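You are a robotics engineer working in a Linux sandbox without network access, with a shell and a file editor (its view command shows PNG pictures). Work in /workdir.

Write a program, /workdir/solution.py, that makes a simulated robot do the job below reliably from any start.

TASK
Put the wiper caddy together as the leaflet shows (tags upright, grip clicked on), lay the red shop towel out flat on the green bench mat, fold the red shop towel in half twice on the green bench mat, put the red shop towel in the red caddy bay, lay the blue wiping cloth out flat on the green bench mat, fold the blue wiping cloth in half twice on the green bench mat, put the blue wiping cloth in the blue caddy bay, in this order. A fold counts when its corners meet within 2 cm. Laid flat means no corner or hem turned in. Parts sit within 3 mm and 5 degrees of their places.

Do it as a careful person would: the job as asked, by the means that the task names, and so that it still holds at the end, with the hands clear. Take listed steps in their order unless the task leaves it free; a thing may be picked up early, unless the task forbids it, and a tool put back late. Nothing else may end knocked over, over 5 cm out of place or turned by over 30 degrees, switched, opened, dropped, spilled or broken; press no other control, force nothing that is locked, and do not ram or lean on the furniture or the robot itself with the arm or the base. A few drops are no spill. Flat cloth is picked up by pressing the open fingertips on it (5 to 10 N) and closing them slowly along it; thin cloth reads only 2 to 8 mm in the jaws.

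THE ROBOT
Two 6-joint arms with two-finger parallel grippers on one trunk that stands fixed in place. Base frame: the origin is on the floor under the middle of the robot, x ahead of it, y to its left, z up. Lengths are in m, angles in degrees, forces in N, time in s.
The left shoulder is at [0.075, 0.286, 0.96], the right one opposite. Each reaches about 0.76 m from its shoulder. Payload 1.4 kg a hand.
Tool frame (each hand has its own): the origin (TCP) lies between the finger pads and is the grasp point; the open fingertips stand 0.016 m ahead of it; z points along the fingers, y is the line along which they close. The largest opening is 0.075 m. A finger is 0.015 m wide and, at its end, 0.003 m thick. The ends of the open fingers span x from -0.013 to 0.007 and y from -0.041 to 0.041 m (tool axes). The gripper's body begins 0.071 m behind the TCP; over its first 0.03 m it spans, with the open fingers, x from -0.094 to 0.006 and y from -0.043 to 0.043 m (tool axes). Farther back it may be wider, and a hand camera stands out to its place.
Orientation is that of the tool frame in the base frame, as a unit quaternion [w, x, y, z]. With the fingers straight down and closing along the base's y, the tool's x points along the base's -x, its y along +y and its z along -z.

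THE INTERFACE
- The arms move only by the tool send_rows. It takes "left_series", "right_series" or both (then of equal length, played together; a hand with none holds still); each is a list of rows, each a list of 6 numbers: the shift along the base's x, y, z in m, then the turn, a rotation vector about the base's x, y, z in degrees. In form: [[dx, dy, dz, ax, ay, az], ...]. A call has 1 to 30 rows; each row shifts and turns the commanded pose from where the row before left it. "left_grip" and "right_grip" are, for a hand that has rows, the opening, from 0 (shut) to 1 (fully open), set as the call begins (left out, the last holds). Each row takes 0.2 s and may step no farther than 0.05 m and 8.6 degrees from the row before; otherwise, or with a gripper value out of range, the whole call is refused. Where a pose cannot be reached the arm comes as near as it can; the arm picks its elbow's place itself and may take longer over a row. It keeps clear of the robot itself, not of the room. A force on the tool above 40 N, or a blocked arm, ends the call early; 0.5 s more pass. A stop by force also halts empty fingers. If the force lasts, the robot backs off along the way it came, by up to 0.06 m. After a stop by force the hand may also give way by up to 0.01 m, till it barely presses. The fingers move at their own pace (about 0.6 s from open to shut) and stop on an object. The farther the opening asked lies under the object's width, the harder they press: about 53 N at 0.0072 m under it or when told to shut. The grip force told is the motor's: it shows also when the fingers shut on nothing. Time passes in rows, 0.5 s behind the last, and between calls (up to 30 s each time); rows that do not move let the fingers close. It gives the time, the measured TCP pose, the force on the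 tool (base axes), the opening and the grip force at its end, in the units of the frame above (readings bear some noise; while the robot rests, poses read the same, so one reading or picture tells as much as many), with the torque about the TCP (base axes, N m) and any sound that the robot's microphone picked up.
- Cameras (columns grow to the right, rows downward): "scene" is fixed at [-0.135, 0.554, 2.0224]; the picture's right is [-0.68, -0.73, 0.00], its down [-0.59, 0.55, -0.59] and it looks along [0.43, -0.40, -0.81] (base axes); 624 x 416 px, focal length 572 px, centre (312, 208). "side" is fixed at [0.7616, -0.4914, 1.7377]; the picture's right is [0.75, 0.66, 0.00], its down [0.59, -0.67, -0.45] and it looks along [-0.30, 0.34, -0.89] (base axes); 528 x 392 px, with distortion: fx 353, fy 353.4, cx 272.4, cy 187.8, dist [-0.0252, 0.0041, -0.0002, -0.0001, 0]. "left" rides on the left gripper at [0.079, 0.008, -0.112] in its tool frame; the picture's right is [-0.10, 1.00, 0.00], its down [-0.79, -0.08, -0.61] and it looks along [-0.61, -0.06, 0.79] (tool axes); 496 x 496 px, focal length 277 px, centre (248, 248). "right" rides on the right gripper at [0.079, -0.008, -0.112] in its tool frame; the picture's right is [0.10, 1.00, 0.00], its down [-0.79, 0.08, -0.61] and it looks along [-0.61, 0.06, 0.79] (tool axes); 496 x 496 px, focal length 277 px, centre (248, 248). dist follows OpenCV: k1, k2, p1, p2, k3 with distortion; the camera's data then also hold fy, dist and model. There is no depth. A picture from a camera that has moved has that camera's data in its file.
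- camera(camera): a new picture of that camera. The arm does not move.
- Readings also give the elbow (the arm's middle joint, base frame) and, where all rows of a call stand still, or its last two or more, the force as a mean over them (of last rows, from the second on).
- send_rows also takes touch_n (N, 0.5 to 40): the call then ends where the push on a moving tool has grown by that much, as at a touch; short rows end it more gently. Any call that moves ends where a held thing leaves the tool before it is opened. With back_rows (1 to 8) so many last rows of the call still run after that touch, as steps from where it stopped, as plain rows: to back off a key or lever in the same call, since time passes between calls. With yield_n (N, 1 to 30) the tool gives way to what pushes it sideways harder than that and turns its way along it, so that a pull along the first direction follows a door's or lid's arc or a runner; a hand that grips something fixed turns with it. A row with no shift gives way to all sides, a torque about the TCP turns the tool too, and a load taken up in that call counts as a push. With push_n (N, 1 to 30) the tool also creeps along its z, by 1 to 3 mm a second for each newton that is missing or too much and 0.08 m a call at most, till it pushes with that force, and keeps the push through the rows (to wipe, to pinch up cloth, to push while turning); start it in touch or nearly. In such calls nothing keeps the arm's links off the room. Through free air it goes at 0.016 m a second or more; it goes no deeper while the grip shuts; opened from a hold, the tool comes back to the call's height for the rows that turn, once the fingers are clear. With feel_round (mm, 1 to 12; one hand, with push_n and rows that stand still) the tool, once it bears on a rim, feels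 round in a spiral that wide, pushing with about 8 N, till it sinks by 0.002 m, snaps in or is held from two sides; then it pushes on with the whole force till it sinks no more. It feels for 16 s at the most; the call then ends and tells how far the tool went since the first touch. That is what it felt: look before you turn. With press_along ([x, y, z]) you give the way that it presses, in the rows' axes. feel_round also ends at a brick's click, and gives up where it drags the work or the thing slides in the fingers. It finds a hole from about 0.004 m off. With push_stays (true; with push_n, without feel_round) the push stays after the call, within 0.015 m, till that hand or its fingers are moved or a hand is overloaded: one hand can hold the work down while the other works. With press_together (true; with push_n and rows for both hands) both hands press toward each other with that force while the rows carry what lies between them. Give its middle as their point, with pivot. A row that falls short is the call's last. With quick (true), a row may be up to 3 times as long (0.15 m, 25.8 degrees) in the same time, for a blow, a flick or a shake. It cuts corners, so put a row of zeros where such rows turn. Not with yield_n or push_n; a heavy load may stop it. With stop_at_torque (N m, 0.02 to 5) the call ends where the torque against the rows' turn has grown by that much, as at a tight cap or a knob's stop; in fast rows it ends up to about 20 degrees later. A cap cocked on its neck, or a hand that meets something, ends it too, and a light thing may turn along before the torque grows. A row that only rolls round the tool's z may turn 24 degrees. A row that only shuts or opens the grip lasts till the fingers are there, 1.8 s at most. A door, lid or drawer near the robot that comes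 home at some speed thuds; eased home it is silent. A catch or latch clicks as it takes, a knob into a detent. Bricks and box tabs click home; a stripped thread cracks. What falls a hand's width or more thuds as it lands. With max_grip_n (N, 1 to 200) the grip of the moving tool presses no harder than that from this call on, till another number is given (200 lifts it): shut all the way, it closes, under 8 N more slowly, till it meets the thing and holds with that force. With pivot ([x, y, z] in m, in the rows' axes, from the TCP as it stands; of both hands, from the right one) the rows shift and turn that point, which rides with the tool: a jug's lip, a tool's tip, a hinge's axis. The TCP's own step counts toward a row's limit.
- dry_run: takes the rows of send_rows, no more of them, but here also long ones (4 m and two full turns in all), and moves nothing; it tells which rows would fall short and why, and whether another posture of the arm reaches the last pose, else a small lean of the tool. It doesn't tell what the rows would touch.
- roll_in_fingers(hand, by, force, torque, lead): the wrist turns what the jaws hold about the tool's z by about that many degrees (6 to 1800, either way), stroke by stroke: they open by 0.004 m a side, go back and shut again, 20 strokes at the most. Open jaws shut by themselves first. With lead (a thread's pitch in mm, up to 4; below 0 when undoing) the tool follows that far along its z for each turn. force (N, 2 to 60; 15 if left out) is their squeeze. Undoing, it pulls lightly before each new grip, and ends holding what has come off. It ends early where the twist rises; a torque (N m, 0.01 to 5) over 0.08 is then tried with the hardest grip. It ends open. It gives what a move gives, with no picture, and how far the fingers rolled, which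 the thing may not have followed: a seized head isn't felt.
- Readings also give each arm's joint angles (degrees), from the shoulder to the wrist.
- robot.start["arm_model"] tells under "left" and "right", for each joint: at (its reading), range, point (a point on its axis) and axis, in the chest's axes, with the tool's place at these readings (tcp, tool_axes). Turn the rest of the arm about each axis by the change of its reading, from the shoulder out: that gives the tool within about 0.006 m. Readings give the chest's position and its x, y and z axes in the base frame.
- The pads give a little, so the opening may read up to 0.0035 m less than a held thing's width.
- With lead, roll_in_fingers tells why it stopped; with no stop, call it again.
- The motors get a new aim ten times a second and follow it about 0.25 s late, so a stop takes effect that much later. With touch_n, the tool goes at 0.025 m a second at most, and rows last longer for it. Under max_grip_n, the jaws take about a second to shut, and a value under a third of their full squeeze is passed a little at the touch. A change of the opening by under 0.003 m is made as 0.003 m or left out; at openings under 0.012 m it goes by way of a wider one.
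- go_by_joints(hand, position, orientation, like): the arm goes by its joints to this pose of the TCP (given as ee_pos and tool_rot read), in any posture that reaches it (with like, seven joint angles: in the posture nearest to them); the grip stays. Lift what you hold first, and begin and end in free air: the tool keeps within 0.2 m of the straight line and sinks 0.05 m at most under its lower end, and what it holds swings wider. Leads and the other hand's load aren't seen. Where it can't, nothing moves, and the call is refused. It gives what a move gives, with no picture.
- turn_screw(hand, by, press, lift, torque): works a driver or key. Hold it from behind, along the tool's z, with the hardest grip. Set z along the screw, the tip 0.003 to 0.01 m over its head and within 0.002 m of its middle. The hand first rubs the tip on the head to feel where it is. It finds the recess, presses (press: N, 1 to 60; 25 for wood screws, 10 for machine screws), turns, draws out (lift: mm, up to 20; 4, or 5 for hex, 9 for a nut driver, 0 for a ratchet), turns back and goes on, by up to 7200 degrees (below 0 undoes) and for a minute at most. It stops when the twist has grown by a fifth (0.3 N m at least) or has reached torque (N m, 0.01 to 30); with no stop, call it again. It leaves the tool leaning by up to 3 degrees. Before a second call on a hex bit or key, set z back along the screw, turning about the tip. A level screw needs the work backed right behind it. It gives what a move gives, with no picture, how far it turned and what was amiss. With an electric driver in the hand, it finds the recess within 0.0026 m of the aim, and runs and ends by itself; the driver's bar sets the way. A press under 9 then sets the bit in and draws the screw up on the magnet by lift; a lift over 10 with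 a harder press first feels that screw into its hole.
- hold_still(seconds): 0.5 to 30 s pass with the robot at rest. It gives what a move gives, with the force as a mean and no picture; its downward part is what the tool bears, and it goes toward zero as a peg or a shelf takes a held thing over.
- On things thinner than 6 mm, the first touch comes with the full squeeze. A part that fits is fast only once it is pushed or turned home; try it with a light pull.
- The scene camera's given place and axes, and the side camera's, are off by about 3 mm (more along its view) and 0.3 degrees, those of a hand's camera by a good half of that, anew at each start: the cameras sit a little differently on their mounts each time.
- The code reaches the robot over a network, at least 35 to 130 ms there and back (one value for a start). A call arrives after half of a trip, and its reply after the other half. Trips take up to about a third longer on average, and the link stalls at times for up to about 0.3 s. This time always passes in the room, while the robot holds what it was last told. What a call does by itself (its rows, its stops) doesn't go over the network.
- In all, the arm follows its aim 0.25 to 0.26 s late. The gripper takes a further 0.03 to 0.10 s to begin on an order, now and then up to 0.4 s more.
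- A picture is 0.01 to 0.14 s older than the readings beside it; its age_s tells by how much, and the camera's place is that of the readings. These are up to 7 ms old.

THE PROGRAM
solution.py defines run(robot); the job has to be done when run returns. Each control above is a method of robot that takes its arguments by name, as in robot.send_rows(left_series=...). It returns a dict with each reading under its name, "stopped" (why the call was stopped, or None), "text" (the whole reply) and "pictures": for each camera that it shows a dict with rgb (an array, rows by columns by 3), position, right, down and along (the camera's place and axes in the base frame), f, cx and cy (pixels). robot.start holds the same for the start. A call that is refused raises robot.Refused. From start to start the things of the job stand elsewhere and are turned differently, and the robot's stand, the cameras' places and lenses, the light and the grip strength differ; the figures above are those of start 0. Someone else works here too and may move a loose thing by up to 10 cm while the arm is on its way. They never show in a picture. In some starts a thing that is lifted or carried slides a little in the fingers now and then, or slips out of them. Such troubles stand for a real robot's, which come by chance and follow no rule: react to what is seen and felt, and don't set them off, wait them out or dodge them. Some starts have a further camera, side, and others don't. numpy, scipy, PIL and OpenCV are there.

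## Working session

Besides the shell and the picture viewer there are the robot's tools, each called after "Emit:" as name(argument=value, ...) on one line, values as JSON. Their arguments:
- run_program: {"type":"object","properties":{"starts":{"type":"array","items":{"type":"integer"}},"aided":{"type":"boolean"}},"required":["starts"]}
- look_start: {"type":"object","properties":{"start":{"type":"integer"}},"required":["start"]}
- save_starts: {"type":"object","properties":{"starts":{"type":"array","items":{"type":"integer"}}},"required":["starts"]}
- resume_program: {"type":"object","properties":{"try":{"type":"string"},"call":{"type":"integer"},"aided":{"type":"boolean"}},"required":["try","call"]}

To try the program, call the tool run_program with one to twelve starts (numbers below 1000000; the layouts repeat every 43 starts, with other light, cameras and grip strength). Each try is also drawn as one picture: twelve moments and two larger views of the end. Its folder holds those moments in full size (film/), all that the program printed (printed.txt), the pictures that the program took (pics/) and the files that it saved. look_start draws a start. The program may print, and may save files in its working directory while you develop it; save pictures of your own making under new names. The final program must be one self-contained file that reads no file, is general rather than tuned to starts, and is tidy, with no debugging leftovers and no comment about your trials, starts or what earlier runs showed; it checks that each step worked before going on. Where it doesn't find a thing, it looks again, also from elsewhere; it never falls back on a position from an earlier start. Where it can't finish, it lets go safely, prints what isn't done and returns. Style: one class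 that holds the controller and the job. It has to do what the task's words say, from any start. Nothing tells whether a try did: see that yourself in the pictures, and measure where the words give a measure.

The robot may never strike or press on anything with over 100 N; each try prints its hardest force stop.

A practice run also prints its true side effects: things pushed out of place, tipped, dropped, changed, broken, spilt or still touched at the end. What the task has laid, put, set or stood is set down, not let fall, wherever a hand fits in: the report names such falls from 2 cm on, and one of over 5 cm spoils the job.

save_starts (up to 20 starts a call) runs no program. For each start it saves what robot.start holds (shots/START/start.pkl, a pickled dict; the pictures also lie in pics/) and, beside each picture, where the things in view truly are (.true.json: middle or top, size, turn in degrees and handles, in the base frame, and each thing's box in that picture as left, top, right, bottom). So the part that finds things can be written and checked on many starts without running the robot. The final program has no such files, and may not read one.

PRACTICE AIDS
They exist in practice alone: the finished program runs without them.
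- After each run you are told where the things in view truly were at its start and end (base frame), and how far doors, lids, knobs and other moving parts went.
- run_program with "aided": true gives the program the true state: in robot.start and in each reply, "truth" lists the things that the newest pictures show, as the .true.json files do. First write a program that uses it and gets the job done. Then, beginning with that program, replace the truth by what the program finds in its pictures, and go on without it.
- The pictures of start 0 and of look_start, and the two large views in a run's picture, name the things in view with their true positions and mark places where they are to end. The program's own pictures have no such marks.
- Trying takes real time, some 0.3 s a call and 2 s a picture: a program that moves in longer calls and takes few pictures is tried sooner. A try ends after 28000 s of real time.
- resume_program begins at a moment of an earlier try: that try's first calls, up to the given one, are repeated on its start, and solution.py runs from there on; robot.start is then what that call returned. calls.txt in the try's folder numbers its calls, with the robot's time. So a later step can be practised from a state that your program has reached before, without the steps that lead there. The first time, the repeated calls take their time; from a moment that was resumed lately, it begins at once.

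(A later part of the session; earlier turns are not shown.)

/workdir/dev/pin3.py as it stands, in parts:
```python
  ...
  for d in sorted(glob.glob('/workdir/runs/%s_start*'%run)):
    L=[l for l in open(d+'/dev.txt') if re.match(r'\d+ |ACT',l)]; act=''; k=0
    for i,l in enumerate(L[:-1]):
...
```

```bash
cd /workdir; cat src/20_core.py; cat src/60_job.py
```

```text
class CaddyJob:
    """The controller for both arms, and the job that it does with them."""

    def __init__(self, robot):
        self.robot = robot
        self.reading = robot.start
        self.bench = (BENCH_HEIGHT * Z, np.eye(3))
        self.caddy = self.leaflet = None
        self.parts = {}
        self.empty_bays = list(BAY_X)
        self.overview = []
        self.random = np.random.default_rng(0)
        self.command = {hand: self.read_pose(hand) for hand in HANDS}
        self.joints = {hand: arm_joints(hand, self.command[hand])[0] for hand in HANDS}
        self.play = {hand: np.zeros(6) for hand in HANDS}
        self.error = {hand: np.zeros(len(ERROR_SPREAD)) for hand in HANDS}
        self.doubt = {hand: np.diag(ERROR_SPREAD ** 2) for hand in HANDS}
        self.mount_shift = {hand: np.zeros(3) for hand in HANDS}
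        self.mount = {hand: compose(inverse(self.read_pose(hand)), self.given_camera(robot.start['pictures'][hand]))
                      for hand in HANDS}
        self.gains = dict.fromkeys(robot.start['pictures'])
        self.fixed = {name: None for name in robot.start['pictures'] if name not in HANDS}

    # ------------------------------------------------------------ where the hands are

    def read_pose(self, hand):
        """The tool's pose in the base frame as the motors tell it."""
        w, x, y, z = self.reading[hand + '_tool_rot']
        return np.array(self.reading[hand + '_ee_pos'], float), Rotation.from_quat([x, y, z, w]).as_matrix()

    def to_bench(self, hand, pose):
        """Where the tool truly is when the motors read this pose."""
        error = error_terms(hand, pose, self.play[hand]) @ self.error[hand]
        return compose(inverse(self.bench), nudged(pose, error))

    def to_motors(self, hand, pose, rounds=2):
        """What the motors read when the tool truly has this pose."""
        read = true = compose(self.bench, pose)
        for _ in range(rounds):
            read = nudged(true, -error_terms(hand, read, self.play[hand]) @ self.error[hand])
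        return read

    def pose(self, hand):
        return self.to_bench(hand, self.read_pose(hand))

    def aim(self, hand):
        return self.to_bench(hand, self.command[hand])

    def trail(self, hand):
        """How far the tool lags behind its command."""
        return self.aim(hand)[0] - self.pose(hand)[0]

    def opening(self, hand):
        return self.reading[hand + '_opening']

    def shoulder(self, hand):
        return carried(inverse(self.bench), ARM_FOOT * [1, SIDE[hand], 1])

    def bearing(self, hand, point):
        return heading(point - self.shoulder(hand))

    def room(self, hand, pose):
        """The least room, in degrees, that a joint has left at this pose."""
        return np.degrees(arm_joints(hand, self.to_motors(hand, pose, 1))[1])

    def within_reach(self, hand, pose, room=2.0, ahead=0.0):
        """The pose, leaning toward or away from the shoulder as little as the arm needs,
        about the point that lies so far ahead of the TCP."""
        read = self.to_motors(hand, pose, 1)
        axis = np.radians(toward(self.bearing(hand, pose[0] - pose[1] @ WRIST_TO_TCP) - 90))
        best = -np.inf, 0
        for lean in sorted(range(-40, 91, 2), key=abs):
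            leaning = nudged(read, np.r_[0, 0, 0, lean * self.bench[1] @ axis], carried(read, ahead * Z))
            left = np.degrees(arm_joints(hand, leaning)[1])
            if left >= min(room, best[0] + 0.5):
                best = left, lean
            if left >= room:
                break
        return nudged(pose, np.r_[0, 0, 0, best[1] * axis], carried(pose, ahead * Z))

    def balls(self, hand, pose):
        centres, radii = arm_balls(hand, compose(self.bench, pose))
        return carried(inverse(self.bench), centres), radii

    def trunk_gap(self, hand, pose):
        centres, radii = arm_balls(hand, compose(self.bench, pose))
        return (np.maximum(centres[:, 0] - TRUNK_FRONT, centres[:, 2] - TRUNK_TOP) - radii)[:len(HAND_BALLS) + 2].min()

    def pushing(self, hand, pose, force):
        """The command under which the soft joints hold this pose while the fingertips exert the force."""
        axes, points, tool = arm_axes(hand, arm_joints(hand, self.to_motors(hand, pose))[0])
        give = np.cross(axes, carried(tool, FINGERTIP * Z) - points) @ (self.bench[1] @ force) / JOINT_STIFFNESS
        return self.to_bench(hand, nudged(tool, give @ np.c_[np.cross(axes, tool[0] - points), axes]))

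    def arm_gap(self, poses):
        """The least distance between the two arms; a hand that is not named stays where it is."""
        return ball_gap(*[self.balls(hand, poses.get(hand) or self.pose(hand)) for hand in HANDS])

    def clear_of_each_other(self, poses):
        """The poses, leaning apart about their fingertips as little as the arms need."""
        for lean in range(0, 50, 2):
            leaning = {hand: nudged(pose, np.r_[0, 0, 0, np.radians(lean) * toward(-90 - 75 * SIDE[hand])],
                                    carried(pose, FINGERTIP * Z)) for hand, pose in poses.items()}
            if self.arm_gap(leaning) > 0.012:
                return leaning
        return poses

    def reach_down(self, hand, point, yaw=None, room=4.0):
        """The most upright pose at a point; the yaw follows the arm unless it is given."""
        point = np.asarray(point, float)
        yaw = self.bearing(hand, point) if yaw is None else yaw
        return self.within_reach(hand, (point, hand_rotation(yaw)), room)

    def tips(self, hand):
        return carried(self.pose(hand), FINGERTIP * Z)

    def tips_pose(self, hand, point, rotation):
        """A pose with the fingertips at a point, as near the rotation as the arm can reach."""
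        return self.within_reach(hand, (point - FINGERTIP * rotation[:, 2], rotation), 4.0, FINGERTIP)

    # ------------------------------------------------------------ moving

    def send(self, paths, openings=None, **options):
        """Run the hands through poses given as the motors read them; tells whether they got through."""
        count = len(next(iter(paths.values())))
        for part in np.array_split(np.arange(count), -(-count // 30)):
            poses = {hand: [self.command[hand]] + [path[i] for i in part] for hand, path in paths.items()}
            arguments = dict(options)
            for hand, path in poses.items():
                arguments[hand + '_series'] = [np.r_[b[0] - a[0], np.degrees(to_rotvec(b[1] @ a[1].T))].tolist()
                                               for a, b in zip(path, path[1:])]
            for hand, width in (openings or {}).items():
                arguments[hand + '_grip'] = float(np.clip(width / FULL_OPENING, 0, 1))
            self.note(self.robot.send_rows(**arguments))
            short = re.search(r'\brows? (\d+)', self.reading['text'])
            for hand, path in poses.items():
                if 'lies on the row' in self.reading['text']:
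                    line = [nudged(a, share * np.r_[b[0] - a[0], to_rotvec(b[1] @ a[1].T)])
                            for a, b in zip(path, path[1:]) for share in np.linspace(0, 1, 21)]
                    self.command[hand] = min(line, key=lambda pose: length(pose[0] - self.reading[hand + '_ee_pos']))
                elif self.reading['stopped']:
                    self.command[hand] = self.read_pose(hand)
                else:
                    self.command[hand] = path[min(int(short.group(1)), len(part))] if short else path[-1]
                    lack = re.search(hand + r' hand out of reach.*?short by ([\d.]+) m and ([\d.]+) deg', self.reading['text'])
                    if lack:
                        way = twist_between(self.command[hand], self.read_pose(hand)).reshape(2, 3)
                        share = np.minimum(1, np.array(lack.groups(), float) * [1, np.pi / 180] / (length(way) + 1e-9))
                        self.command[hand] = nudged(self.command[hand], (way * share[:, None]).ravel())
            if self.reading['stopped'] or short:
                return False
        return True

    def note(self, reading):
        """Take in a reading, and follow on which side of its backlash each joint lies."""
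        self.reading = reading
        for hand in HANDS:
            q = arm_joints(hand, self.read_pose(hand))[0]
            self.play[hand] = np.clip(self.play[hand] + (q - self.joints[hand]) / 0.004, -1, 1)
            self.joints[hand] = q

    def wrist_state(self, hand, pose):
        """Swing and yaw of a pose, the yaw counted so that the wrist never has to pass its stop."""
        swing, yaw = swing_and_yaw(pose[1])
        middle = self.bearing(hand, pose[0] - pose[1] @ WRIST_TO_TCP)
        return np.r_[np.degrees(swing), middle + wrap(yaw - middle)]

    def move(self, goals, speed=0.2, spin=38.0, openings=None, rest=0, **options):
        """Move each hand in straight lines to its pose, or through its list of poses."""
        routes = {hand: [self.aim(hand)] + (goal if isinstance(goal, list) else [goal]) for hand, goal in goals.items()}
        paths = {hand: [] for hand in routes}
        for leg in range(len(next(iter(routes.values()))) - 1):
            ends = {hand: [np.r_[pose[0], self.wrist_state(hand, pose)] for pose in route[leg:leg + 2]]
                    for hand, route in routes.items()}
            seconds = max(max(length(b[:3] - a[:3]) / speed, length(b[3:] - a[3:]) / spin) for a, b in ends.values())
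            rows = int(seconds / 0.2 + 0.98) or 1
            for row in range(rows):
                poses = {}
                for hand, (a, b) in ends.items():
                    state = a + (b - a) * (row + 1) / rows
                    rotation = from_rotvec(np.radians(state[3:6])) @ hand_rotation(state[6])
                    out = (state[:3] - self.shoulder(hand)) * [1, 1, 0]
                    position = state[:3] + max(0, NEAREST_REACH - length(out)) * unit(out)
                    poses[hand] = self.within_reach(hand, (position, rotation), 1.0)
                for hand, pose in self.clear_of_each_other(poses).items():
                    paths[hand].append(self.inside_stops(hand, self.to_motors(hand, pose)))
        paths = self.subdivided(paths, 3 if options.get('quick') else 1)
        return self.send({hand: path + path[-1:] * rest for hand, path in paths.items()}, openings, **options)

    @staticmethod
    def inside_stops(hand, pose):
        q, room = arm_joints(hand, pose)
        return pose if room >= 0 else arm_axes(hand, np.clip(q, *JOINT_RANGE.T))[2]

    def move_on(self, goals, **options):
        """A short move that allows for how far each tool now trails its command."""
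        trail = {hand: twist_between(self.pose(hand), self.aim(hand)) for hand in goals}
        return self.move({hand: [nudged(pose, trail[hand]) for pose in (goal if isinstance(goal, list) else [goal])]
                          for hand, goal in goals.items()}, **options)

    def subdivided(self, paths, allowance):
        """The paths with further rows put in wherever a step is too long for one."""
        last = {hand: self.command[hand] for hand in paths}
        finer = {hand: [] for hand in paths}
        for poses in zip(*paths.values()):
            steps = {hand: np.r_[pose[0] - last[hand][0], to_rotvec(pose[1] @ last[hand][1].T)]
                     for hand, pose in zip(paths, poses)}
            rows = 1 + int(max(max(length(s[:3]) / 0.049, length(s[3:]) / 0.148) for s in steps.values()) / allowance)
            for hand, step in steps.items():
                finer[hand] += [nudged(last[hand], step * (row + 1) / rows) for row in range(rows)]
                last[hand] = finer[hand][-1]
        return finer

    def follow(self, steps, **options):
        """Move through steps, each of which gives a pose for every hand that takes part."""
        return self.move({hand: [step[hand] for step in steps] for hand in steps[0]}, **options)

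    def shift(self, hands, shift, **options):
        return self.move({hand: shifted(self.aim(hand), shift) for hand in hands}, **options)

    def set_fingers(self, openings, rows=1, **options):
        return self.send({hand: [self.command[hand]] * rows for hand in openings}, openings, **options)

    def park_pose(self, hand):
        return self.reach_down(hand, at_height(self.shoulder(hand) + 0.24 * toward(35 * SIDE[hand]), 0.25))

    def park(self, *hands):
        self.move({hand: self.park_pose(hand) for hand in hands})

    # ------------------------------------------------------------ seeing

    @staticmethod
    def given_camera(picture):
        axes = np.array([picture['right'], picture['down'], picture['along']], float).T
        return np.array(picture['position'], float), Rotation.from_matrix(axes).as_matrix()

    def make_view(self, name, picture):
        """A picture with its colour masks and the best known place of its camera."""
        lens = picture.get('dist')
        if self.gains[name] is None:
            self.gains[name] = white_balance(picture['rgb'])
        image = picture['rgb'].astype(np.float32) * (1 if self.gains[name] is None else self.gains[name])
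        view = {'name': name, 'image': image, **colour_masks(image),
                'focus': np.array([picture['f'], picture.get('fy', picture['f'])], float),
                'centre': np.array([picture['cx'], picture['cy']], float) - 0.5,
                'lens': np.zeros(2) if lens is None else np.array(lens[:2], float)}
        if name in HANDS:
            view['tool'] = self.to_bench(name, compose(self.given_camera(picture), inverse(self.mount[name])))
            view['camera'] = compose(view['tool'], shifted(self.mount[name], self.mount_shift[name]))
        else:
            view['camera'] = self.fixed[name] or compose(inverse(self.bench), self.given_camera(picture))
        balls = [ball for hand in HANDS if hand != name for ball in zip(*self.balls(hand, self.pose(hand)))]
        view['clear'] = 1 - hidden_pixels(view, self.opening(name) if name in HANDS else 0, balls)
        return view

    def picture(self, name):
        return self.make_view(name, self.robot.camera(camera=name)['pictures'][name])

    def look(self, hand):
        """A picture from a hand, placed by the mat and the caddy in it; the arm's error is learnt from that.
        If it shows the mat far from where that is expected, the arm is given time to settle."""
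        terms = np.kron(np.eye(2), self.bench[1].T) @ error_terms(hand, self.read_pose(hand), self.play[hand])
        for patience in (2, 3, 4, 0):
            view = self.picture(hand)
            fits = []
            for doubt in (self.doubt[hand], self.doubt[hand] + np.diag(ERROR_SPREAD ** 2)):
                if not fits or fits[0]['strays'] > 0.2 * fits[0]['support']:
                    covariance = terms @ doubt @ terms.T + np.diag(POSE_NOISE ** 2)
                    fits.append({'doubt': doubt, 'covariance': covariance, **self.register(view, view['tool'][0], covariance)})
            fit = fits[-1] if fits[-1]['support'] > 1.15 * fits[0]['support'] + 25 else fits[0]
            if fit is fits[0] or not patience:
                break
            say('ASTRAY', [(f['support'], f['strays']) for f in fits], np.degrees(fit['twist'][3:]).round(1))
            self.note(self.robot.hold_still(seconds=patience))
        if fit is fits[0] and length(self.read_pose(hand)[0] - self.command[hand][0]) > 0.016:
            self.command[hand] = self.read_pose(hand)
        spread = fit['doubt'] @ terms.T
        gain = np.linalg.solve(np.eye(6) + fit['information'] @ fit['covariance'], fit['information'])
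        self.error[hand] = self.error[hand] + spread @ np.linalg.solve(fit['covariance'], fit['twist'])
        self.doubt[hand] = fit['doubt'] - spread @ ((gain + gain.T) / 2) @ spread.T
        self.caddy = fit['caddy']
        return {**view, 'tool': nudged(view['tool'], fit['twist']), 'camera': fit['camera'], 'caddy moved': fit['caddy moved'], 'support': fit['support']}

    def open_edges(self, view, colour):
        """The outline points of a colour that the caddy's walls and parts do not cause."""
        pixels = outline_points(view, view[colour])
        if self.caddy is None or not len(pixels):
            return pixels
        parts = covered(view, [box_corners(place, PART_SIZE[name]) for name, place in self.parts.items()])
        pixels = pixels[sample(parts, pixels) == 0]
        at_rim = carried(inverse(self.caddy), on_plane(view, pixels, CADDY_TOP))[:, :2]
        outside = (abs(at_rim) - CADDY_HALF).max(1)
        return pixels[outside > 0.015] if colour == 'green' else pixels[outside < -0.012]

    def register(self, view, about, covariance):
        """Fit the camera's place, and the caddy's, to the edges of the mat and the bays' coloured floors.
        The fit also tells how many of the mat's edge points support it, and how many stray."""
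        edges = {colour: self.open_edges(view, colour) for colour in ['green'] + self.empty_bays}

        def places(x):
            return nudged(view['camera'], x[:6], about), self.caddy and nudged(self.caddy, np.array([x[6], x[7], 0, 0, 0, x[8]]))

        def misfit(x):
            camera, caddy = places(x)
            off = [rectangle_misfit(view, edges['green'], camera, (MAT_TOP * Z, np.eye(3)), MAT_HALF)]
            return np.concatenate(off + [rectangle_misfit(view, edges[colour], camera, bay_floor(caddy, colour), PATCH_HALF) + 0.2
                                         for colour in self.empty_bays if caddy])

        joint = np.diag(np.r_[np.zeros(6), 0.002, 0.002, 0.01] ** 2)
        joint[:6, :6] = covariance
        widest = max(4.0, 1.5 * view['focus'][0] * np.sqrt(np.diag(covariance)[3:].max()))
        scales = np.r_[np.geomspace(widest, 0.7, int(4 * np.log(widest / 0.7))), 0.7]
        x, information, off = robust_fit(misfit, joint, scales)
        if (abs(off) < 1).sum() < 40:
            x, information = 0 * x, 0 * information
        on_mat, on_floors = np.split(abs(off) < 1.5, [len(edges['green'])])
        loose = information[6:, 6:] + np.linalg.inv(joint[6:, 6:])
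        return {'twist': x[:6], 'camera': places(x)[0], 'caddy': places(x)[1], 'support': on_mat.sum(), 'strays': (~on_mat).sum(),
                'information': information[:6, :6] - information[:6, 6:] @ np.linalg.solve(loose, information[6:, :6]),
                'caddy moved': (~on_floors).sum() > on_floors.sum() + 25}

    @staticmethod
    def match_rectangles(views, rectangles, low, high, yaws):
        """The level pose that best lays coloured rectangles (colour, x of the middle, half size)
        over what the views show, and the share of them that is seen."""
        step = 0.006
        grid = level_grid(low, high, step, PATCH_TOP)
        seen = {colour: np.max([sample(view[colour], project(view, grid)) for view in views], 0).astype(np.float32)
                for colour, _, _ in rectangles}
        around = level_grid([-0.27, -0.27], [0.271, 0.271], step, 0.0)
        best = None
        for yaw in yaws:
            score = 0
            for colour, middle, half in rectangles:
                off = (abs((around @ turn(Z, yaw))[..., :2] - [middle, 0]) - half).max(-1)
                kernel = (off < 0) - 0.5 * ((off >= 0) & (off < 0.025))
                score = score + cv2.filter2D(seen[colour], -1, kernel / (off < 0).sum(), borderType=cv2.BORDER_CONSTANT)
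            if best is None or score.max() > best[0]:
                best = score.max(), at_height(grid.reshape(-1, 3)[score.argmax()], 0.0), turn(Z, yaw)
        return best[1:], best[0] / len(rectangles)

    def find_mat(self):
        """Set the bench frame on the green mat."""
        views = [self.picture(name) for name in self.fixed]
        for attempt in range(4):
            mat, share = self.match_rectangles(views, [('green', 0.0, MAT_HALF)], (0.0, -0.9), (1.0, 0.9), range(-42, 43, 3))
            if share > 0.75:
                break
            hand = HANDS[attempt % 2]
            self.move({hand: self.reach_down(hand, [0.35, 0.1 * SIDE[hand] * (attempt // 2 * 2 + 1), 0.36])})
            views.append(self.picture(hand))
            self.park(hand)
        else:
            raise RuntimeError('the green mat is not to be seen')
        edges = [outline_points(view, view['green'], 2) for view in views]

        def place(x):
            return nudged(mat, np.array([x[0], x[1], 0, 0, 0, x[2]]))

        def misfit(x):
            return np.concatenate([rectangle_misfit(view, pixels, view['camera'], shifted(place(x), MAT_TOP * Z), MAT_HALF)
                                   for view, pixels in zip(views, edges)])

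        self.bench = compose(self.bench, place(robust_fit(misfit, np.diag([0.02, 0.02, 0.05]) ** 2, [8, 6, 4, 4])[0]))

    def find_caddy(self):
        """Find the caddy by the coloured floors of its bays; gives a view of it."""
        bays = [(colour, x, PATCH_HALF) for colour, x in BAY_X.items()]
        for target in ((0.02, -0.25, 0), (0.1, -0.36, 0), (0.0, -0.14, 0)):
            self.fly({'right': self.view_pose('right', target, 0.46, 0, 14)})
            self.caddy = None
            caddy, share = self.match_rectangles([self.look('right')], bays, (-0.35, -0.7), (0.45, 0.7), range(-180, 180, 4))
            if share > 0.6:
                self.caddy = caddy
                return self.look('right')
        raise RuntimeError('the caddy is not to be seen')

    def view_pose(self, hand, target, distance, yaw=None, slant=8.0):
        """A pose from which the hand's camera sees the target clear of the fingers, slant degrees off plumb."""
        target = np.asarray(target, float)
        yaw = self.bearing(hand, target) if yaw is None else yaw
        sight = turn(Y, -14) @ Z
        for lean in sorted(range(-45, 70, 3), key=abs):
            rotation = turn(toward(self.bearing(hand, target) - 90), lean) @ hand_rotation(yaw, slant - 14)
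            pose = target - rotation @ (distance * sight + self.mount[hand][0]), rotation
            joints, room = arm_joints(hand, self.to_motors(hand, pose, 1))
            if room > 0.05 and joints[2] > STEADY_ELBOW and length((pose[0] - self.shoulder(hand))[:2]) > NEAREST_REACH + 0.02:
                return pose
        return self.reach_down(hand, target + (distance - 0.1) * Z)

    def calibrate(self):
        """Find the mat and the caddy, and learn each arm's and each camera's error from pictures of them."""
        self.park(*HANDS)
        self.find_mat()
        views = []
        for hand in HANDS:
            ahead = self.bearing(hand, np.zeros(3))
            for target, distance, yaw, slant in (((0, 0, 0), 0.46, 0, 14), ((0.02, 0, 0), 0.36, 55, 14),
                                                 ((-0.03, 0, 0), 0.34, -55, 14), ((0, 0.12 * SIDE[hand], 0), 0.36, 0, 35)):
                self.move({hand: self.view_pose(hand, target, distance, ahead + yaw, slant)})
                views.append(self.look(hand))
            if hand == 'left':
                self.park(hand)
        views = [views[0], views[4], self.find_caddy()]
        self.park('right')
        for name in self.fixed:
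            view = self.picture(name)
            fit = self.register(view, view['camera'][0], np.diag([0.012] * 3 + [0.008] * 3) ** 2)
            self.fixed[name] = view['camera'] = fit['camera']
            views.append(view)
        self.leaflet = search_leaflet(views)


    # ------------------------------------------------------------ the job

    def withdraw(self):
        """Set down whatever the hands still hold, and take them clear of the work."""
        for hand in HANDS:
            if self.reading[hand + '_grip_force'] > 3 and self.opening(hand) > 0.001:
                self.fly({hand: self.reach_down(hand, [0, 0.08 * SIDE[hand], 0.1])}, CARRY_HEIGHT)
                self.shift([hand], -0.08 * Z, speed=0.05)
                self.let_go([hand], self.opening(hand) + 0.02)
        self.fly({hand: self.park_pose(hand) for hand in HANDS})

    def work(self):
        """Do the steps of the job in their order, and tell which of them are left undone."""
        steps = [('find the mat and the caddy', self.calibrate, ())]
        steps += [(f'fit the {name}', self.assemble, (name,)) for name in PART_SIZE]
        steps += [(f'lay flat, fold and stow the {colour} cloth', self.put_away, (colour,)) for colour in BAY_X]
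        for number, (_, step, arguments) in enumerate(steps):
            try:
                step(*arguments)
            except Exception as trouble:
                print(f'Stopped: {trouble}. Not done:', '; '.join(words for words, _, _ in steps[number:]))
                break
        else:
            print('The caddy is put together and both cloths lie folded in their bays.')
        self.withdraw()
```

```bash
cd /workdir; cat exp/r.py; echo ------; cat exp/batch046.py; echo -----; cat dev/go.sh build.sh; ls dev exp; cat dev/devtail.py
```

```text
def comb(j,cloth,k,first=0.028,edge=True,force=2.5):
    out=unit(cloth_corners(cloth)[k]-cloth['middle']); o=cloth['outline']
    tip=o[o@out>(o@out).max()-0.004].mean(0); hand=HANDS[k//2]; oth=OTHER[hand]; s=SIDE[hand]; w=np.sign(out[0])
    p0=tip-[first*w,0.006*s]; p1=np.array([w*(MAT_HALF+0.002),p0[1]]) if edge else p0
    pts=[p0,p1]+[p1-[w*d,0] for d in (0.015,0.03,0.045,0.06)]
    P=j.stances(hand,[(abs(yaw)/150,yaw,pts) for yaw in range(-120,121,20)],0.0)[0][1]
    j.move({oth:j.over_cloth(oth,np.array([w*0.09,tip[1]-0.15*s]),0.045,100*s if w<0 else 80*s,35)})
    j.hover({hand:P[0]},0.0); j.shot('hover',[oth]); trail=j.trail(hand); say('PINCH tip',tip,j.arm_gap({}))
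    j.press({hand:P[0]},force)
    for a,b in zip(P,P[1:]):
        way=unit(b[0]-a[0])
        j.move({hand:shifted(j.pushing(hand,b,force*(0.9*way-Z)),trail+0.005*way)},speed=0.06)
        j.shot('drag',[oth]); say('PINCH at',j.tips(hand))
    j.lift_off([hand]); j.shot('off',[oth])
def body(j,col):
    cloth=j.survey(col); comb(j,cloth,1); cloth=j.survey(col); j.stretch(cloth,-1); cloth=j.survey(col)
def run(robot):
    j=Dev(robot); j.restore('046_start102',99); j.pics=True; j.nm=NAME['red']; j.back=0.012; j.w2=0.026
    body(j,'red')
------
class Late(Exception): pass
def run(robot):
    j=Dev(robot); j.calibrate(); j.mark('cal'); mock='mock' in os.getcwd()
    s=int(os.getcwd().split('start')[-1]); j.random=np.random.default_rng(s)
    j.taut=(0.0,0.006)[s//2%2]; j.slack=0.015; say('VAR',j.taut)
    survey=j.survey
    def timed(c):
        r=survey(c)
        if j.reading['time']>620 and not j.pics and not lies_flat(r): raise Late
        return r
    Dev.survey=lambda self,c: timed(c)
    try:
        for col in ('red','blue')[::1-2*(s%2)]:
            j.nm=NAME[col]; say('ACT',col); j.put_away(col)
    except (Late,RuntimeError) as e:
        say('END',repr(e))
        if mock:
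            cloth=survey(col); j.stretch(cloth,1); j.stretch(cloth,-1); j.fold_once(cloth); j.fold_again(cloth); j.stow(cloth); j.lies_in_bay(col); Dev.survey=lambda self,c: survey(c); j.fetch_back(col)
-----
cd /workdir; M=dev/m.py; grep -q "calibrate" exp/r.py && M=""
./build.sh "$@" exp/r.py $M && python3 dev/mock.py ${MS:-1} && ./build.sh "$@" exp/r.py dev/guard.py
#!/bin/bash
# usage: build.sh [experiment.py]   (no argument: the final program)
cd /workdir
if [ -n "$1" ]; then cat src/[1-8]*.py dev/devtail.py "$@" > solution.py; else cat src/*.py > solution.py; fi
cat src/[1-8]*.py > dev/lib.py
python3 -m py_compile solution.py
dev:
__pycache__
acts.py
base0.py
cal004.pkl
cal004b.pkl
crop.py
devtail.py
dv.py
ed.py
f1.py
f2.py
go.sh
guard.py
hands.py
im.py
kin.py
last.sh
lib.py
logbot.py
m.py
mock.py
p1.py
parts.py
pin.py
pin2.py
pin3.py
rect.py
res.sh
roll.py
see.sh
see2.sh
sel.py
seq.sh
sim0.py
t1.py
t10.py
t11.py
t12.py
t13.py
t14.py
t15.py
t16.py
t17.py
t18.py
t19.py
t2.py
t20.py
t21.py
t22.py
t23.py
t24.py
t25.py
t3.py
t30.py
t31.py
t32.py
t33.py
t34.py
t35.py
t36.py
t37.py
t38.py
t39.py
t4.py
t40.py
t41.py
t42.py
t43.py
t44.py
t45.py
t46.py
t47.py
t48.py
t5.py
t6.py
t7.py
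t8.py
t9.py
tips.py
tops.py
vis0.py
zc.py
zz.py

exp:
batch042.py
batch046.py
batch1.py
common.py
drop047.py
drop048.py
e1.py
e10.py
e11.py
e12.py
e13.py
e14.py
e15.py
e16.py
e17.py
e18.py
e19.py
e2.py
e20.py
e3.py
e4.py
e5.py
e6.py
e7.py
e8.py
e9.py
r.py

# ======================= development harness (not part of the final program)
import sys, pickle, time, os, traceback, builtins
sys.path.insert(0, '/workdir/dev')
from logbot import Log
np.set_printoptions(precision=4, suppress=True, linewidth=200)
cv2.setNumThreads(1)
def say(*a):
    with open('dev.txt', 'a') as f: builtins.print(*a, file=f)
class Dev(CaddyJob):
    def __init__(self, robot):
        self.robot = Log(robot); self.reading = robot.start
        if 'right' in robot.start['pictures'] and 'left' in robot.start['pictures']: super().__init__(self.robot)
        self.t0 = time.time(); os.makedirs('st', exist_ok=True)
    def state(self): return {k: v for k, v in self.__dict__.items() if k not in ('robot', 'reading', 't0', 'overview')}
    def mark(self, name=''):
        pickle.dump(self.state(), open('st/%04d.pkl' % self.robot.n, 'wb')); say('### MARK', name, 'call', self.robot.n, 'real %.0f' % (time.time() - self.t0), 'sim', self.reading.get('time'))
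    def restore(self, run, call):
        self.__dict__.update(pickle.load(open('/workdir/runs/%s/st/%04d.pkl' % (run, call), 'rb'))); self.robot.n = call; self.overview = []; self.__dict__.setdefault('parts', {}); self.__dict__.setdefault('leaflet', (np.array([0.25,0,0.0]), turn(Y,30))); self.__dict__.setdefault('gains', {n: np.ones(3, np.float32) for n in ('left','right','scene','side')})
    def send(self, paths, openings=None, **options):
        t = time.time(); goal = {h: p[-1] for h, p in paths.items()}; ok = super().send(paths, openings, **options); r = self.reading
        who = [f.name for f in traceback.extract_stack()[:-1] if f.name not in ('send', 'move', 'shift', 'set_fingers')][-1]
        say(self.robot.n, who, '%dr %.0fs t=%.0f' % (len(next(iter(paths.values()))), time.time() - t, r['time']), *['| %s %s e%s F%s op %.1f/%.0f' % (h[0], (self.pose(h)[0] * 1000).round(1).tolist(), ((self.read_pose(h)[0] - goal[h][0]) * 1000).round(1).tolist(), r[h + '_ft_force'], r[h + '_opening'] * 1000, r[h + '_grip_force']) for h in paths], options or '', '' if ok else 'STOP %s' % r['stopped'])
        extra = [l for l in r['text'].split('\n') if not l.startswith(('time', 'left_', 'right_', 'chest', 'left joints', 'right joints', 'stops so far'))]
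        if extra: say('    >>', extra)
        return ok
    def picture(self, name):
        view = super().picture(name); view['n'] = self.robot.n; self.keep(view); return view
    def keep(self, view):
        with open('views.pkl', 'ab') as f: pickle.dump(dict({k: v for k, v in view.items() if not (isinstance(v, np.ndarray) and v.size > 1000)}, gain=self.gains[view['name']], bench=self.bench, caddy=self.caddy, truth=dict(self.robot.truth), hands={h: (self.pose(h), self.opening(h)) for h in HANDS}), f)
    def look(self, hand):
        before = self.pose(hand); view = super().look(hand); self.keep(view)
        say(self.robot.n, 'look', hand, 'support', view['support'], 'innov', ((view['tool'][0] - before[0]) * 1000).round(1), np.degrees(to_rotvec(view['tool'][1] @ before[1].T)).round(2), '' if not self.caddy else 'caddy %s %.2f' % ((self.caddy[0][:2] * 1000).round(1), heading(self.caddy[1][:, 0])))
        return view
    def true(self, name, key='centre'):
        return np.array(self.robot.truth[name][key]) - np.array(self.robot.truth['green bench mat']['top']) + MAT_TOP * Z
    def report(self, name, held=None):
        self.picture('right')
        t = self.robot.truth; n = {'grip': 'carry grip'}.get(name, name); o = ''
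        if 'wiper caddy' in t:
            c = t['wiper caddy']; R = turn(Z, c['yaw'] + 90); p = R.T @ (np.array(t[n]['centre']) - c['centre']) + [0, 0.004, 0.025 - PART_SIZE[name][2] / 2] - PART_SEAT[name][0]
            o = 'true %s yaw %.0f tilt %s caddy %s' % ((turn(Z, -PART_SEAT[name][1]) @ p * 1000).round(0), wrap(t[n].get('yaw', 0) - c['yaw'] - 90 - PART_SEAT[name][1], 180), t[n].get('tilt'), (self.true('wiper caddy')[:2] * 1000 - [40, -301]).round())
        if held:
            b = compose(inverse(self.seat_of(name)), compose(self.pose('right'), held)); o += ' belief %s %s' % ((b[0] * 1000).round(1), np.degrees(to_rotvec(b[1])).round(1))
        say('REPORT', self.robot.n, name, o)
NAME = {'red': 'red shop towel', 'blue': 'blue wiping cloth'}
def _plan(self, P): pickle.dump((self.seen_n, P), open('plans.pkl', 'ab'))
def _shot(self, t, cams=('left',)):
    if not self.pics: return
    for h in cams: self.picture(h)
    self.corners(t)
def _corners(self, t):
    c = self.true(self.nm, 'own_corners'); say('HANG', t, (c*1000).round().astype(int).tolist(), np.sort(length(c[:, None] - c[None])[np.triu_indices(4, 1)] * 1000).round())
def _whole(self, colour, views):
    n0 = self.robot.n; cloth = CaddyJob.whole_cloth(self, colour, views); self.nm = NAME[colour]; self.seen_n = self.robot.n
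    if cloth:
        cloth['ns'] = [v['n'] for v in views]; pickle.dump((self.robot.n, cloth), open('cloths.pkl', 'ab'))
        try: f = [np.round(x * 1000).astype(int).tolist() for x in (rectangle_faults(cloth, 0, 0) if cloth['area'] < 0.045 else hem_faults(cloth)[1:])]
        except Exception as e: f = repr(e)
        say('TOP', self.robot.n, colour, '%.4f' % cloth['area'], self.robot.truth.get(self.nm, {}).get('lies_open'), f, 't=%.0f' % self.reading['time'])
        if self.nm in self.robot.truth: self.corners('top')
        self.mark('seen')
    return cloth
Dev.plan, Dev.shot, Dev.corners, Dev.whole_cloth = _plan, _shot, _corners, _whole
Dev.pics = False; Dev.seen_n = 0; Dev.random = np.random.default_rng(0); Dev.H = 0.014; Dev.sweep = 0.014; Dev.tilt = 7; Dev.fol = 0.028
Dev.deep = 0.017
Dev.wanted = 0.012; Dev.taut = 0.003; Dev.slack = 0.004; Dev.sweep = 0.045; Dev.spans = (0.075, 0.0); Dev.back = 0.055; Dev.empty_bays = ['red', 'blue']
def _truly(self, name):
    n = {'grip': 'carry grip'}.get(name, name); t = self.robot.truth.get(n)
    return t and 'true %s yaw %s tilt %s' % (self.true(n).round(3), t.get('yaw'), t.get('tilt'))
Dev.truly = _truly
Dev.hemlean = 20; Dev.w1 = 0.042; Dev.w2 = 0.036; Dev.back = 0.01
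```

```bash
cd /workdir; grep -h "STOP" runs/050_start*/dev.txt runs/046_start*/dev.txt | awk '{print $2}' | sort | uniq -c; grep -A1 "STOP" runs/050_start*/dev.txt runs/046_start*/dev.txt | grep -v "^--" | grep -A1 -E " (follow|hover|stroke|press|lift_off|survey|pinch|let_go|put_down|trail_over_mat) " | cut -c1-420 | sed -e 's/runs\///; s/\/dev.txt//' | grep -v "^--" | grep -v start215 | head -70
```

```text
      4 fly
     52 follow
      9 hover
     16 lay_out
      3 let_go
      7 lift_off
      5 pinch
      1 stroke
      4 survey
      1 take_hems
050_start196:589 pinch 3r 4s t=1114 | l [-90.2, 110.1, 51.5] e[-0.7, 0.5, 0.6] F[1.8, -0.7, -0.6] op 0.0/44 | r [-87.3, -135.9, 47.0] e[0.7, 0.9, -4.0] F[1.3, 1.0, -1.1] op 2.0/17  STOP stopped in row 3 (left hand): the held thing left the tool; the commanded pose is now the measured one
050_start196-    >> ['stopped in row 3 (left hand): the held thing left the tool; the commanded pose is now the measured one']
050_start197:200 follow 15r 6s t=337 | l [8.7, 34.4, 138.1] e[60.2, -45.4, -170.4] F[0.1, -0.2, -0.7] op 2.2/33 | r [143.8, 6.8, 130.8] e[207.8, 75.9, -181.3] F[0.7, 0.1, 0.8] op 2.4/18  STOP None
050_start197-    >> ['left hand out of reach, approached as far as the arm can: row 3 (row 3: the arm would meet the other arm; short by 0.01 m and 3.0 degrees)', 'right hand out of reach, approached as far as the arm can: row 3 (row 3: the arm would meet the other arm; short by 0.019 m and 6.0 degrees)']
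050_start197:270 hover 21r 5s t=471 | r [115.6, 119.9, 180.1] e[-8.2, -13.2, 144.1] F[1.0, 0.7, 0.6] op 0.0/37 | l [-94.7, 136.5, 168.2] e[1.6, 3.7, 136.3] F[2.1, -2.0, 0.0] op 0.0/42 {'max_grip_n': 200} STOP None
050_start197-    >> ['right hand out of reach, approached as far as the arm can: row 17 (row 17: the arm would meet the other arm; short by 0.017 m and 5.0 degrees)']
050_start197:288 stroke 8r 8s t=511 | l [-133.0, 119.9, 23.2] e[28.0, -12.6, 10.0] F[-0.2, 0.4, -0.7] op 64.0/0 | r [-96.7, -99.2, 24.9] e[44.8, 7.0, 1.5] F[-0.6, 0.6, 0.1] op 63.7/0  STOP stopped in row 8 (left hand): the force on the tool passed its limit at 40 N (the readings are from after the stop); the commanded pose is now the measured one
050_start197-    >> ['stopped in row 8 (left hand): the force on the tool passed its limit at 40 N (the readings are from after the stop); the commanded pose is now the measured one']
050_start197:481 follow 12r 4s t=830 | l [-85.4, -64.0, 84.5] e[-184.5, -170.7, -228.6] F[0.3, 0.0, -1.3] op 1.9/54 | r [84.8, -46.3, 90.6] e[-7.8, 41.2, -223.9] F[-1.8, 0.0, -1.1] op 2.2/54  STOP None
050_start197-    >> ['left hand out of reach, approached as far as the arm can: row 1 (row 1: the arm would meet the other arm; short by 0.004 m and 0.0 degrees)']
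050_start199:237 hover 22r 5s t=419 | l [20.5, 104.4, 201.4] e[-40.9, 13.5, 163.7] F[-0.6, 0.2, 0.2] op 0.0/34 | r [-150.9, 41.3, 203.2] e[4.8, -48.6, 162.9] F[0.3, -0.4, 0.2] op 0.0/40 {'max_grip_n': 200} STOP None
050_start199-    >> ['left hand out of reach, approached as far as the arm can: row 14 (row 14: the arm would meet the other arm; short by 0.005 m and 5.0 degrees)', 'right hand out of reach, approached as far as the arm can: row 14 (row 14: the arm would meet the other arm; short by 0.004 m and 3.0 degrees)']
050_start199:422 hover 27r 6s t=744 | l [-29.9, -78.6, 106.0] e[0.1, 1.9, 67.4] F[-0.6, 1.9, 0.3] op 36.0/0 | r [116.8, -83.3, 112.8] e[2.8, -3.2, 76.7] F[3.2, 1.8, -0.8] op 36.0/0 {'max_grip_n': 200} STOP None
050_start199-    >> ['right hand out of reach, approached as far as the arm can: row 25 (row 25: the arm would meet the other arm; short by 0.004 m and 0.0 degrees)']
050_start200:300 hover 22r 5s t=519 | l [-126.7, -43.5, 191.1] e[1.3, 40.5, 150.5] F[0.8, 0.3, -0.8] op 0.0/45 | r [29.3, -105.3, 195.5] e[-30.8, -8.3, 162.4] F[0.1, 1.0, -1.0] op 0.0/43 {'max_grip_n': 200} STOP stopped in row 16 (left hand): the arm was blocked (arm near the other arm); the commanded pose is now the measured one
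050_start200-    >> ['stopped in row 16 (left hand): the arm was blocked (arm near the other arm); the commanded pose is now the measured one']
050_start201:273 lift_off 5r 4s t=467 | l [139.6, 152.4, 53.9] e[1.9, -1.1, -25.4] F[1.6, -0.6, -0.8] op 0.0/37 | r [-137.1, 125.9, 52.9] e[3.3, -0.7, -30.0] F[0.9, 1.0, -0.1] op 0.0/43  STOP None
050_start201-    >> ['right hand out of reach, approached as far as the arm can: row 4 (row 4: the arm would meet the other arm; short by 0.006 m and 0.0 degrees)']
050_start201:331 lift_off 4r 3s t=571 | l [141.0, 131.8, 81.9] e[1.7, 0.4, 0.4] F[3.4, -1.2, -1.1] op 0.0/43 | r [-143.9, 124.2, 64.1] e[-0.1, -0.5, -17.1] F[0.3, 0.6, -0.4] op 0.0/43  STOP None
050_start201-    >> ['right hand out of reach, approached as far as the arm can: row 4 (row 4: the arm would meet the other arm; short by 0.013 m and 0.0 degrees)']
050_start201:394 lift_off 4r 3s t=678 | l [140.4, 115.9, 55.0] e[-0.5, 1.9, -26.3] F[-4.1, 0.4, 0.3] op 0.0/42 | r [-125.1, 121.6, 33.9] e[0.4, -3.0, -48.8] F[1.4, 1.0, -0.4] op 0.0/39  STOP None
050_start201-    >> ['right hand out of reach, approached as far as the arm can: row 3 (row 3: the arm would meet the other arm; short by 0.017 m and 0.0 degrees)']
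050_start201:479 lift_off 4r 4s t=829 | l [143.2, 130.3, 70.5] e[-1.9, 1.9, -10.3] F[-0.8, -0.2, 0.3] op 0.0/43 | r [-116.9, 136.8, 56.1] e[0.5, 2.0, -26.6] F[0.0, -0.5, -0.1] op 0.0/41  STOP None
050_start201-    >> ['right hand out of reach, approached as far as the arm can: row 4 (row 4: the arm would meet the other arm; short by 0.02 m and 0.0 degrees)']
050_start201:654 lift_off 4r 4s t=1161 | l [136.9, 118.3, 55.6] e[-0.3, 1.9, -23.9] F[-1.7, 1.3, -0.9] op 0.0/44 | r [-124.1, 121.5, 60.9] e[-1.7, -5.4, -21.4] F[-0.6, -0.4, -0.1] op 0.0/43  STOP None
050_start201-    >> ['left hand out of reach, approached as far as the arm can: row 4 (row 4: the arm would meet the other arm; short by 0.014 m and 0.0 degrees)', 'right hand out of reach, approached as far as the arm can: row 4 (row 4: the arm would meet the other arm; short by 0.015 m and 0.0 degrees)']
050_start201:664 lift_off 4r 3s t=1180 | l [143.4, 111.5, 74.4] e[5.6, -1.5, -7.3] F[2.4, -1.2, -0.3] op 0.0/43 | r [-122.6, 128.4, 69.9] e[-1.2, -0.7, -12.4] F[-1.4, -0.3, -0.3] op 0.0/43  STOP None
050_start201-    >> ['right hand out of reach, approached as far as the arm can: row 4 (row 4: the arm would meet the other arm; short by 0.006 m and 0.0 degrees)']
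050_start202:450 hover 20r 6s t=766 | l [57.8, 120.5, 204.7] e[-49.4, -0.1, 168.3] F[-2.3, 0.4, -0.6] op 0.0/40 | r [-112.4, 63.6, 207.6] e[-4.0, -68.7, 172.3] F[-1.0, -2.0, -0.9] op 0.0/39 {'max_grip_n': 200} STOP None
050_start202-    >> ['right hand out of reach, approached as far as the arm can: row 13 (row 13: the arm would meet the other arm; short by 0.006 m and 3.0 degrees)']
050_start203:396 pinch 3r 4s t=665 | l [48.0, 130.4, 46.0] e[-1.4, 4.8, -3.8] F[0.2, 0.8, -0.7] op 0.0/43 | r [43.9, -119.0, 47.5] e[-2.0, 0.1, -3.2] F[-0.1, 0.0, -0.9] op 1.8/5  STOP stopped in row 3 (left hand): the held thing left the tool; the commanded pose is now the measured one
050_start203-    >> ['stopped in row 3 (left hand): the held thing left the tool; the commanded pose is now the measured one']
050_start203:569 lift_off 5r 4s t=988 | l [132.4, 144.8, 55.1] e[-0.8, 0.2, -25.1] F[2.0, -0.2, -0.1] op 0.0/38 | r [-114.0, 135.5, 50.7] e[1.4, 1.3, -29.5] F[0.2, -1.1, -0.4] op 0.0/43  STOP None
050_start203-    >> ['right hand out of reach, approached as far as the arm can: row 4 (row 4: the arm would meet the other arm; short by 0.003 m and 0.0 degrees)']
050_start219:503 hover 22r 5s t=887 | l [19.3, 134.6, 200.8] e[-41.1, 10.0, 168.0] F[0.0, 0.2, -0.3] op 0.0/42 | r [-120.8, 60.0, 201.2] e[-1.3, -62.8, 164.8] F[-0.1, 0.4, 1.0] op 0.0/45 {'max_grip_n': 200} STOP stopped in row 15 (left hand): the arm was blocked (arm near the other arm); the commanded pose is now the measured one
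050_start219-    >> ['left hand out of reach, approached as far as the arm can: row 15 (row 15: the arm would meet the other arm; short by 0.003 m and 3.0 degrees)', 'right hand out of reach, approached as far as the arm can: row 15 (row 15: the arm would meet the other arm; short by 0.004 m and 3.0 degrees)', 'stopped in row 15 (left hand): the arm was blocked (arm near the other arm); the commanded pos
050_start226:245 pinch 3r 5s t=426 | l [-45.9, 124.8, 40.4] e[-2.1, 3.8, -10.5] F[0.6, -0.2, -0.7] op 2.7/10 | r [-43.5, -113.0, 44.9] e[-2.2, -1.5, -5.9] F[-1.1, 0.6, -0.6] op 0.0/19  STOP stopped in row 3 (right hand): the held thing left the tool; the commanded pose is now the measured one
050_start226-    >> ['stopped in row 3 (right hand): the held thing left the tool; the commanded pose is now the measured one']
050_start226:372 hover 18r 4s t=684 | l [74.6, 140.8, 195.2] e[-33.5, -1.0, 158.9] F[-3.2, 1.6, -1.4] op 0.0/40 | r [-109.4, 78.1, 201.2] e[-6.0, -50.5, 166.1] F[1.4, -0.6, 0.2] op 0.0/40 {'max_grip_n': 200} STOP None
050_start226-    >> ['right hand out of reach, approached as far as the arm can: row 12 (row 12: the arm would meet the other arm; short by 0.017 m and 5.0 degrees)']
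050_start226:454 let_go 1r 7s t=855 | l [-101.1, 83.7, 40.0] e[-10.8, -16.3, 12.8] F[-0.6, -0.3, 1.4] op 29.9/0 | r [-93.6, -96.4, 22.7] e[-1.8, 3.2, -1.1] F[-0.4, 0.8, 0.2] op 29.9/0  STOP None
050_start226-    >> ["left hand out of reach, approached as far as the arm can: row 1 (row 1: the arm can't take that pose from this posture; short by 0.0 m and 3.0 degrees)"]
050_start226:643 hover 21r 8s t=1193 | r [108.7, 114.6, 160.8] e[-5.2, 0.0, 124.9] F[1.2, -0.6, -0.3] op 0.0/41 | l [-96.1, 116.9, 156.7] e[1.2, 4.4, 122.3] F[0.1, -0.6, -0.2] op 0.0/38 {'max_grip_n': 200} STOP stopped in row 19 (left hand): the arm was blocked (arm near the other arm); the commanded pose is now the measured one
050_start226-    >> ['stopped in row 19 (left hand): the arm was blocked (arm near the other arm); the commanded pose is now the measured one']
046_start103:269 pinch 3r 4s t=478 | l [-141.9, -66.0, 44.1] e[-3.0, -0.0, -5.8] F[-0.9, 0.6, -0.6] op 2.0/27 | r [43.4, -59.1, 46.1] e[-0.7, -0.2, -5.9] F[-0.3, 0.1, -0.7] op 0.9/0  STOP stopped in row 3 (right hand): the held thing left the tool; the commanded pose is now the measured one
046_start103-    >> ['stopped in row 3 (right hand): the held thing left the tool; the commanded pose is now the measured one']
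046_start103:289 follow 1r 5s t=518 | l [54.2, 98.3, 310.1] e[-2.0, -2.1, -3.9] F[-0.9, -0.6, 0.1] op 3.1/40 | r [56.7, -90.7, 309.3] e[-0.4, 1.5, -3.4] F[-0.6, 1.1, 0.3] op 0.0/0  STOP stopped in row 1 (right hand): the held thing left the tool; the commanded pose is now the measured one
046_start103-    >> ['stopped in row 1 (right hand): the held thing left the tool; the commanded pose is now the measured one']
046_start86:295 pinch 3r 4s t=516 | l [6.9, 119.1, 49.4] e[-2.1, -2.3, -1.5] F[1.0, -0.3, -0.4] op 2.2/41 | r [11.0, -126.2, 47.0] e[-6.1, -2.7, -3.9] F[-0.7, 0.0, -0.3] op 0.0/41  STOP stopped in row 3 (right hand): the held thing left the tool; the commanded pose is now the measured one
046_start86-    >> ['stopped in row 3 (right hand): the held thing left the tool; the commanded pose is now the measured one']
046_start87:163 follow 2r 4s t=294 | l [70.7, 124.5, 28.6] e[36.1, -15.3, 5.6] F[-2.7, 0.3, 0.5] op 16.1/0 | r [29.4, -110.3, 27.3] e[-4.8, -2.5, -2.1] F[-0.1, -0.9, -0.4] op 15.8/0  STOP stopped in row 2 (left hand): the force on the tool passed its limit at 46 N (the readings are from after the stop); the commanded pose is now the measured one
046_start87-    >> ['stopped in row 2 (left hand): the force on the tool passed its limit at 46 N (the readings are from after the stop); the commanded pose is now the measured one']
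046_start87:285 survey 7r 2s t=488 | l [-150.4, 145.6, 306.4] e[-20.9, 15.1, -26.8] F[0.2, -0.2, -0.8] op 0.0/40 | r [-130.7, -126.3, 328.1] e[-0.4, 3.3, -1.9] F[-0.4, -1.6, -2.4] op 0.0/41  STOP None
046_start87-    >> ['left hand out of reach, approached as far as the arm can: row 7 (row 7: joint 4 at its end (1 is at the shoulder); short by 0.014 m and 1.0 degrees)']
```

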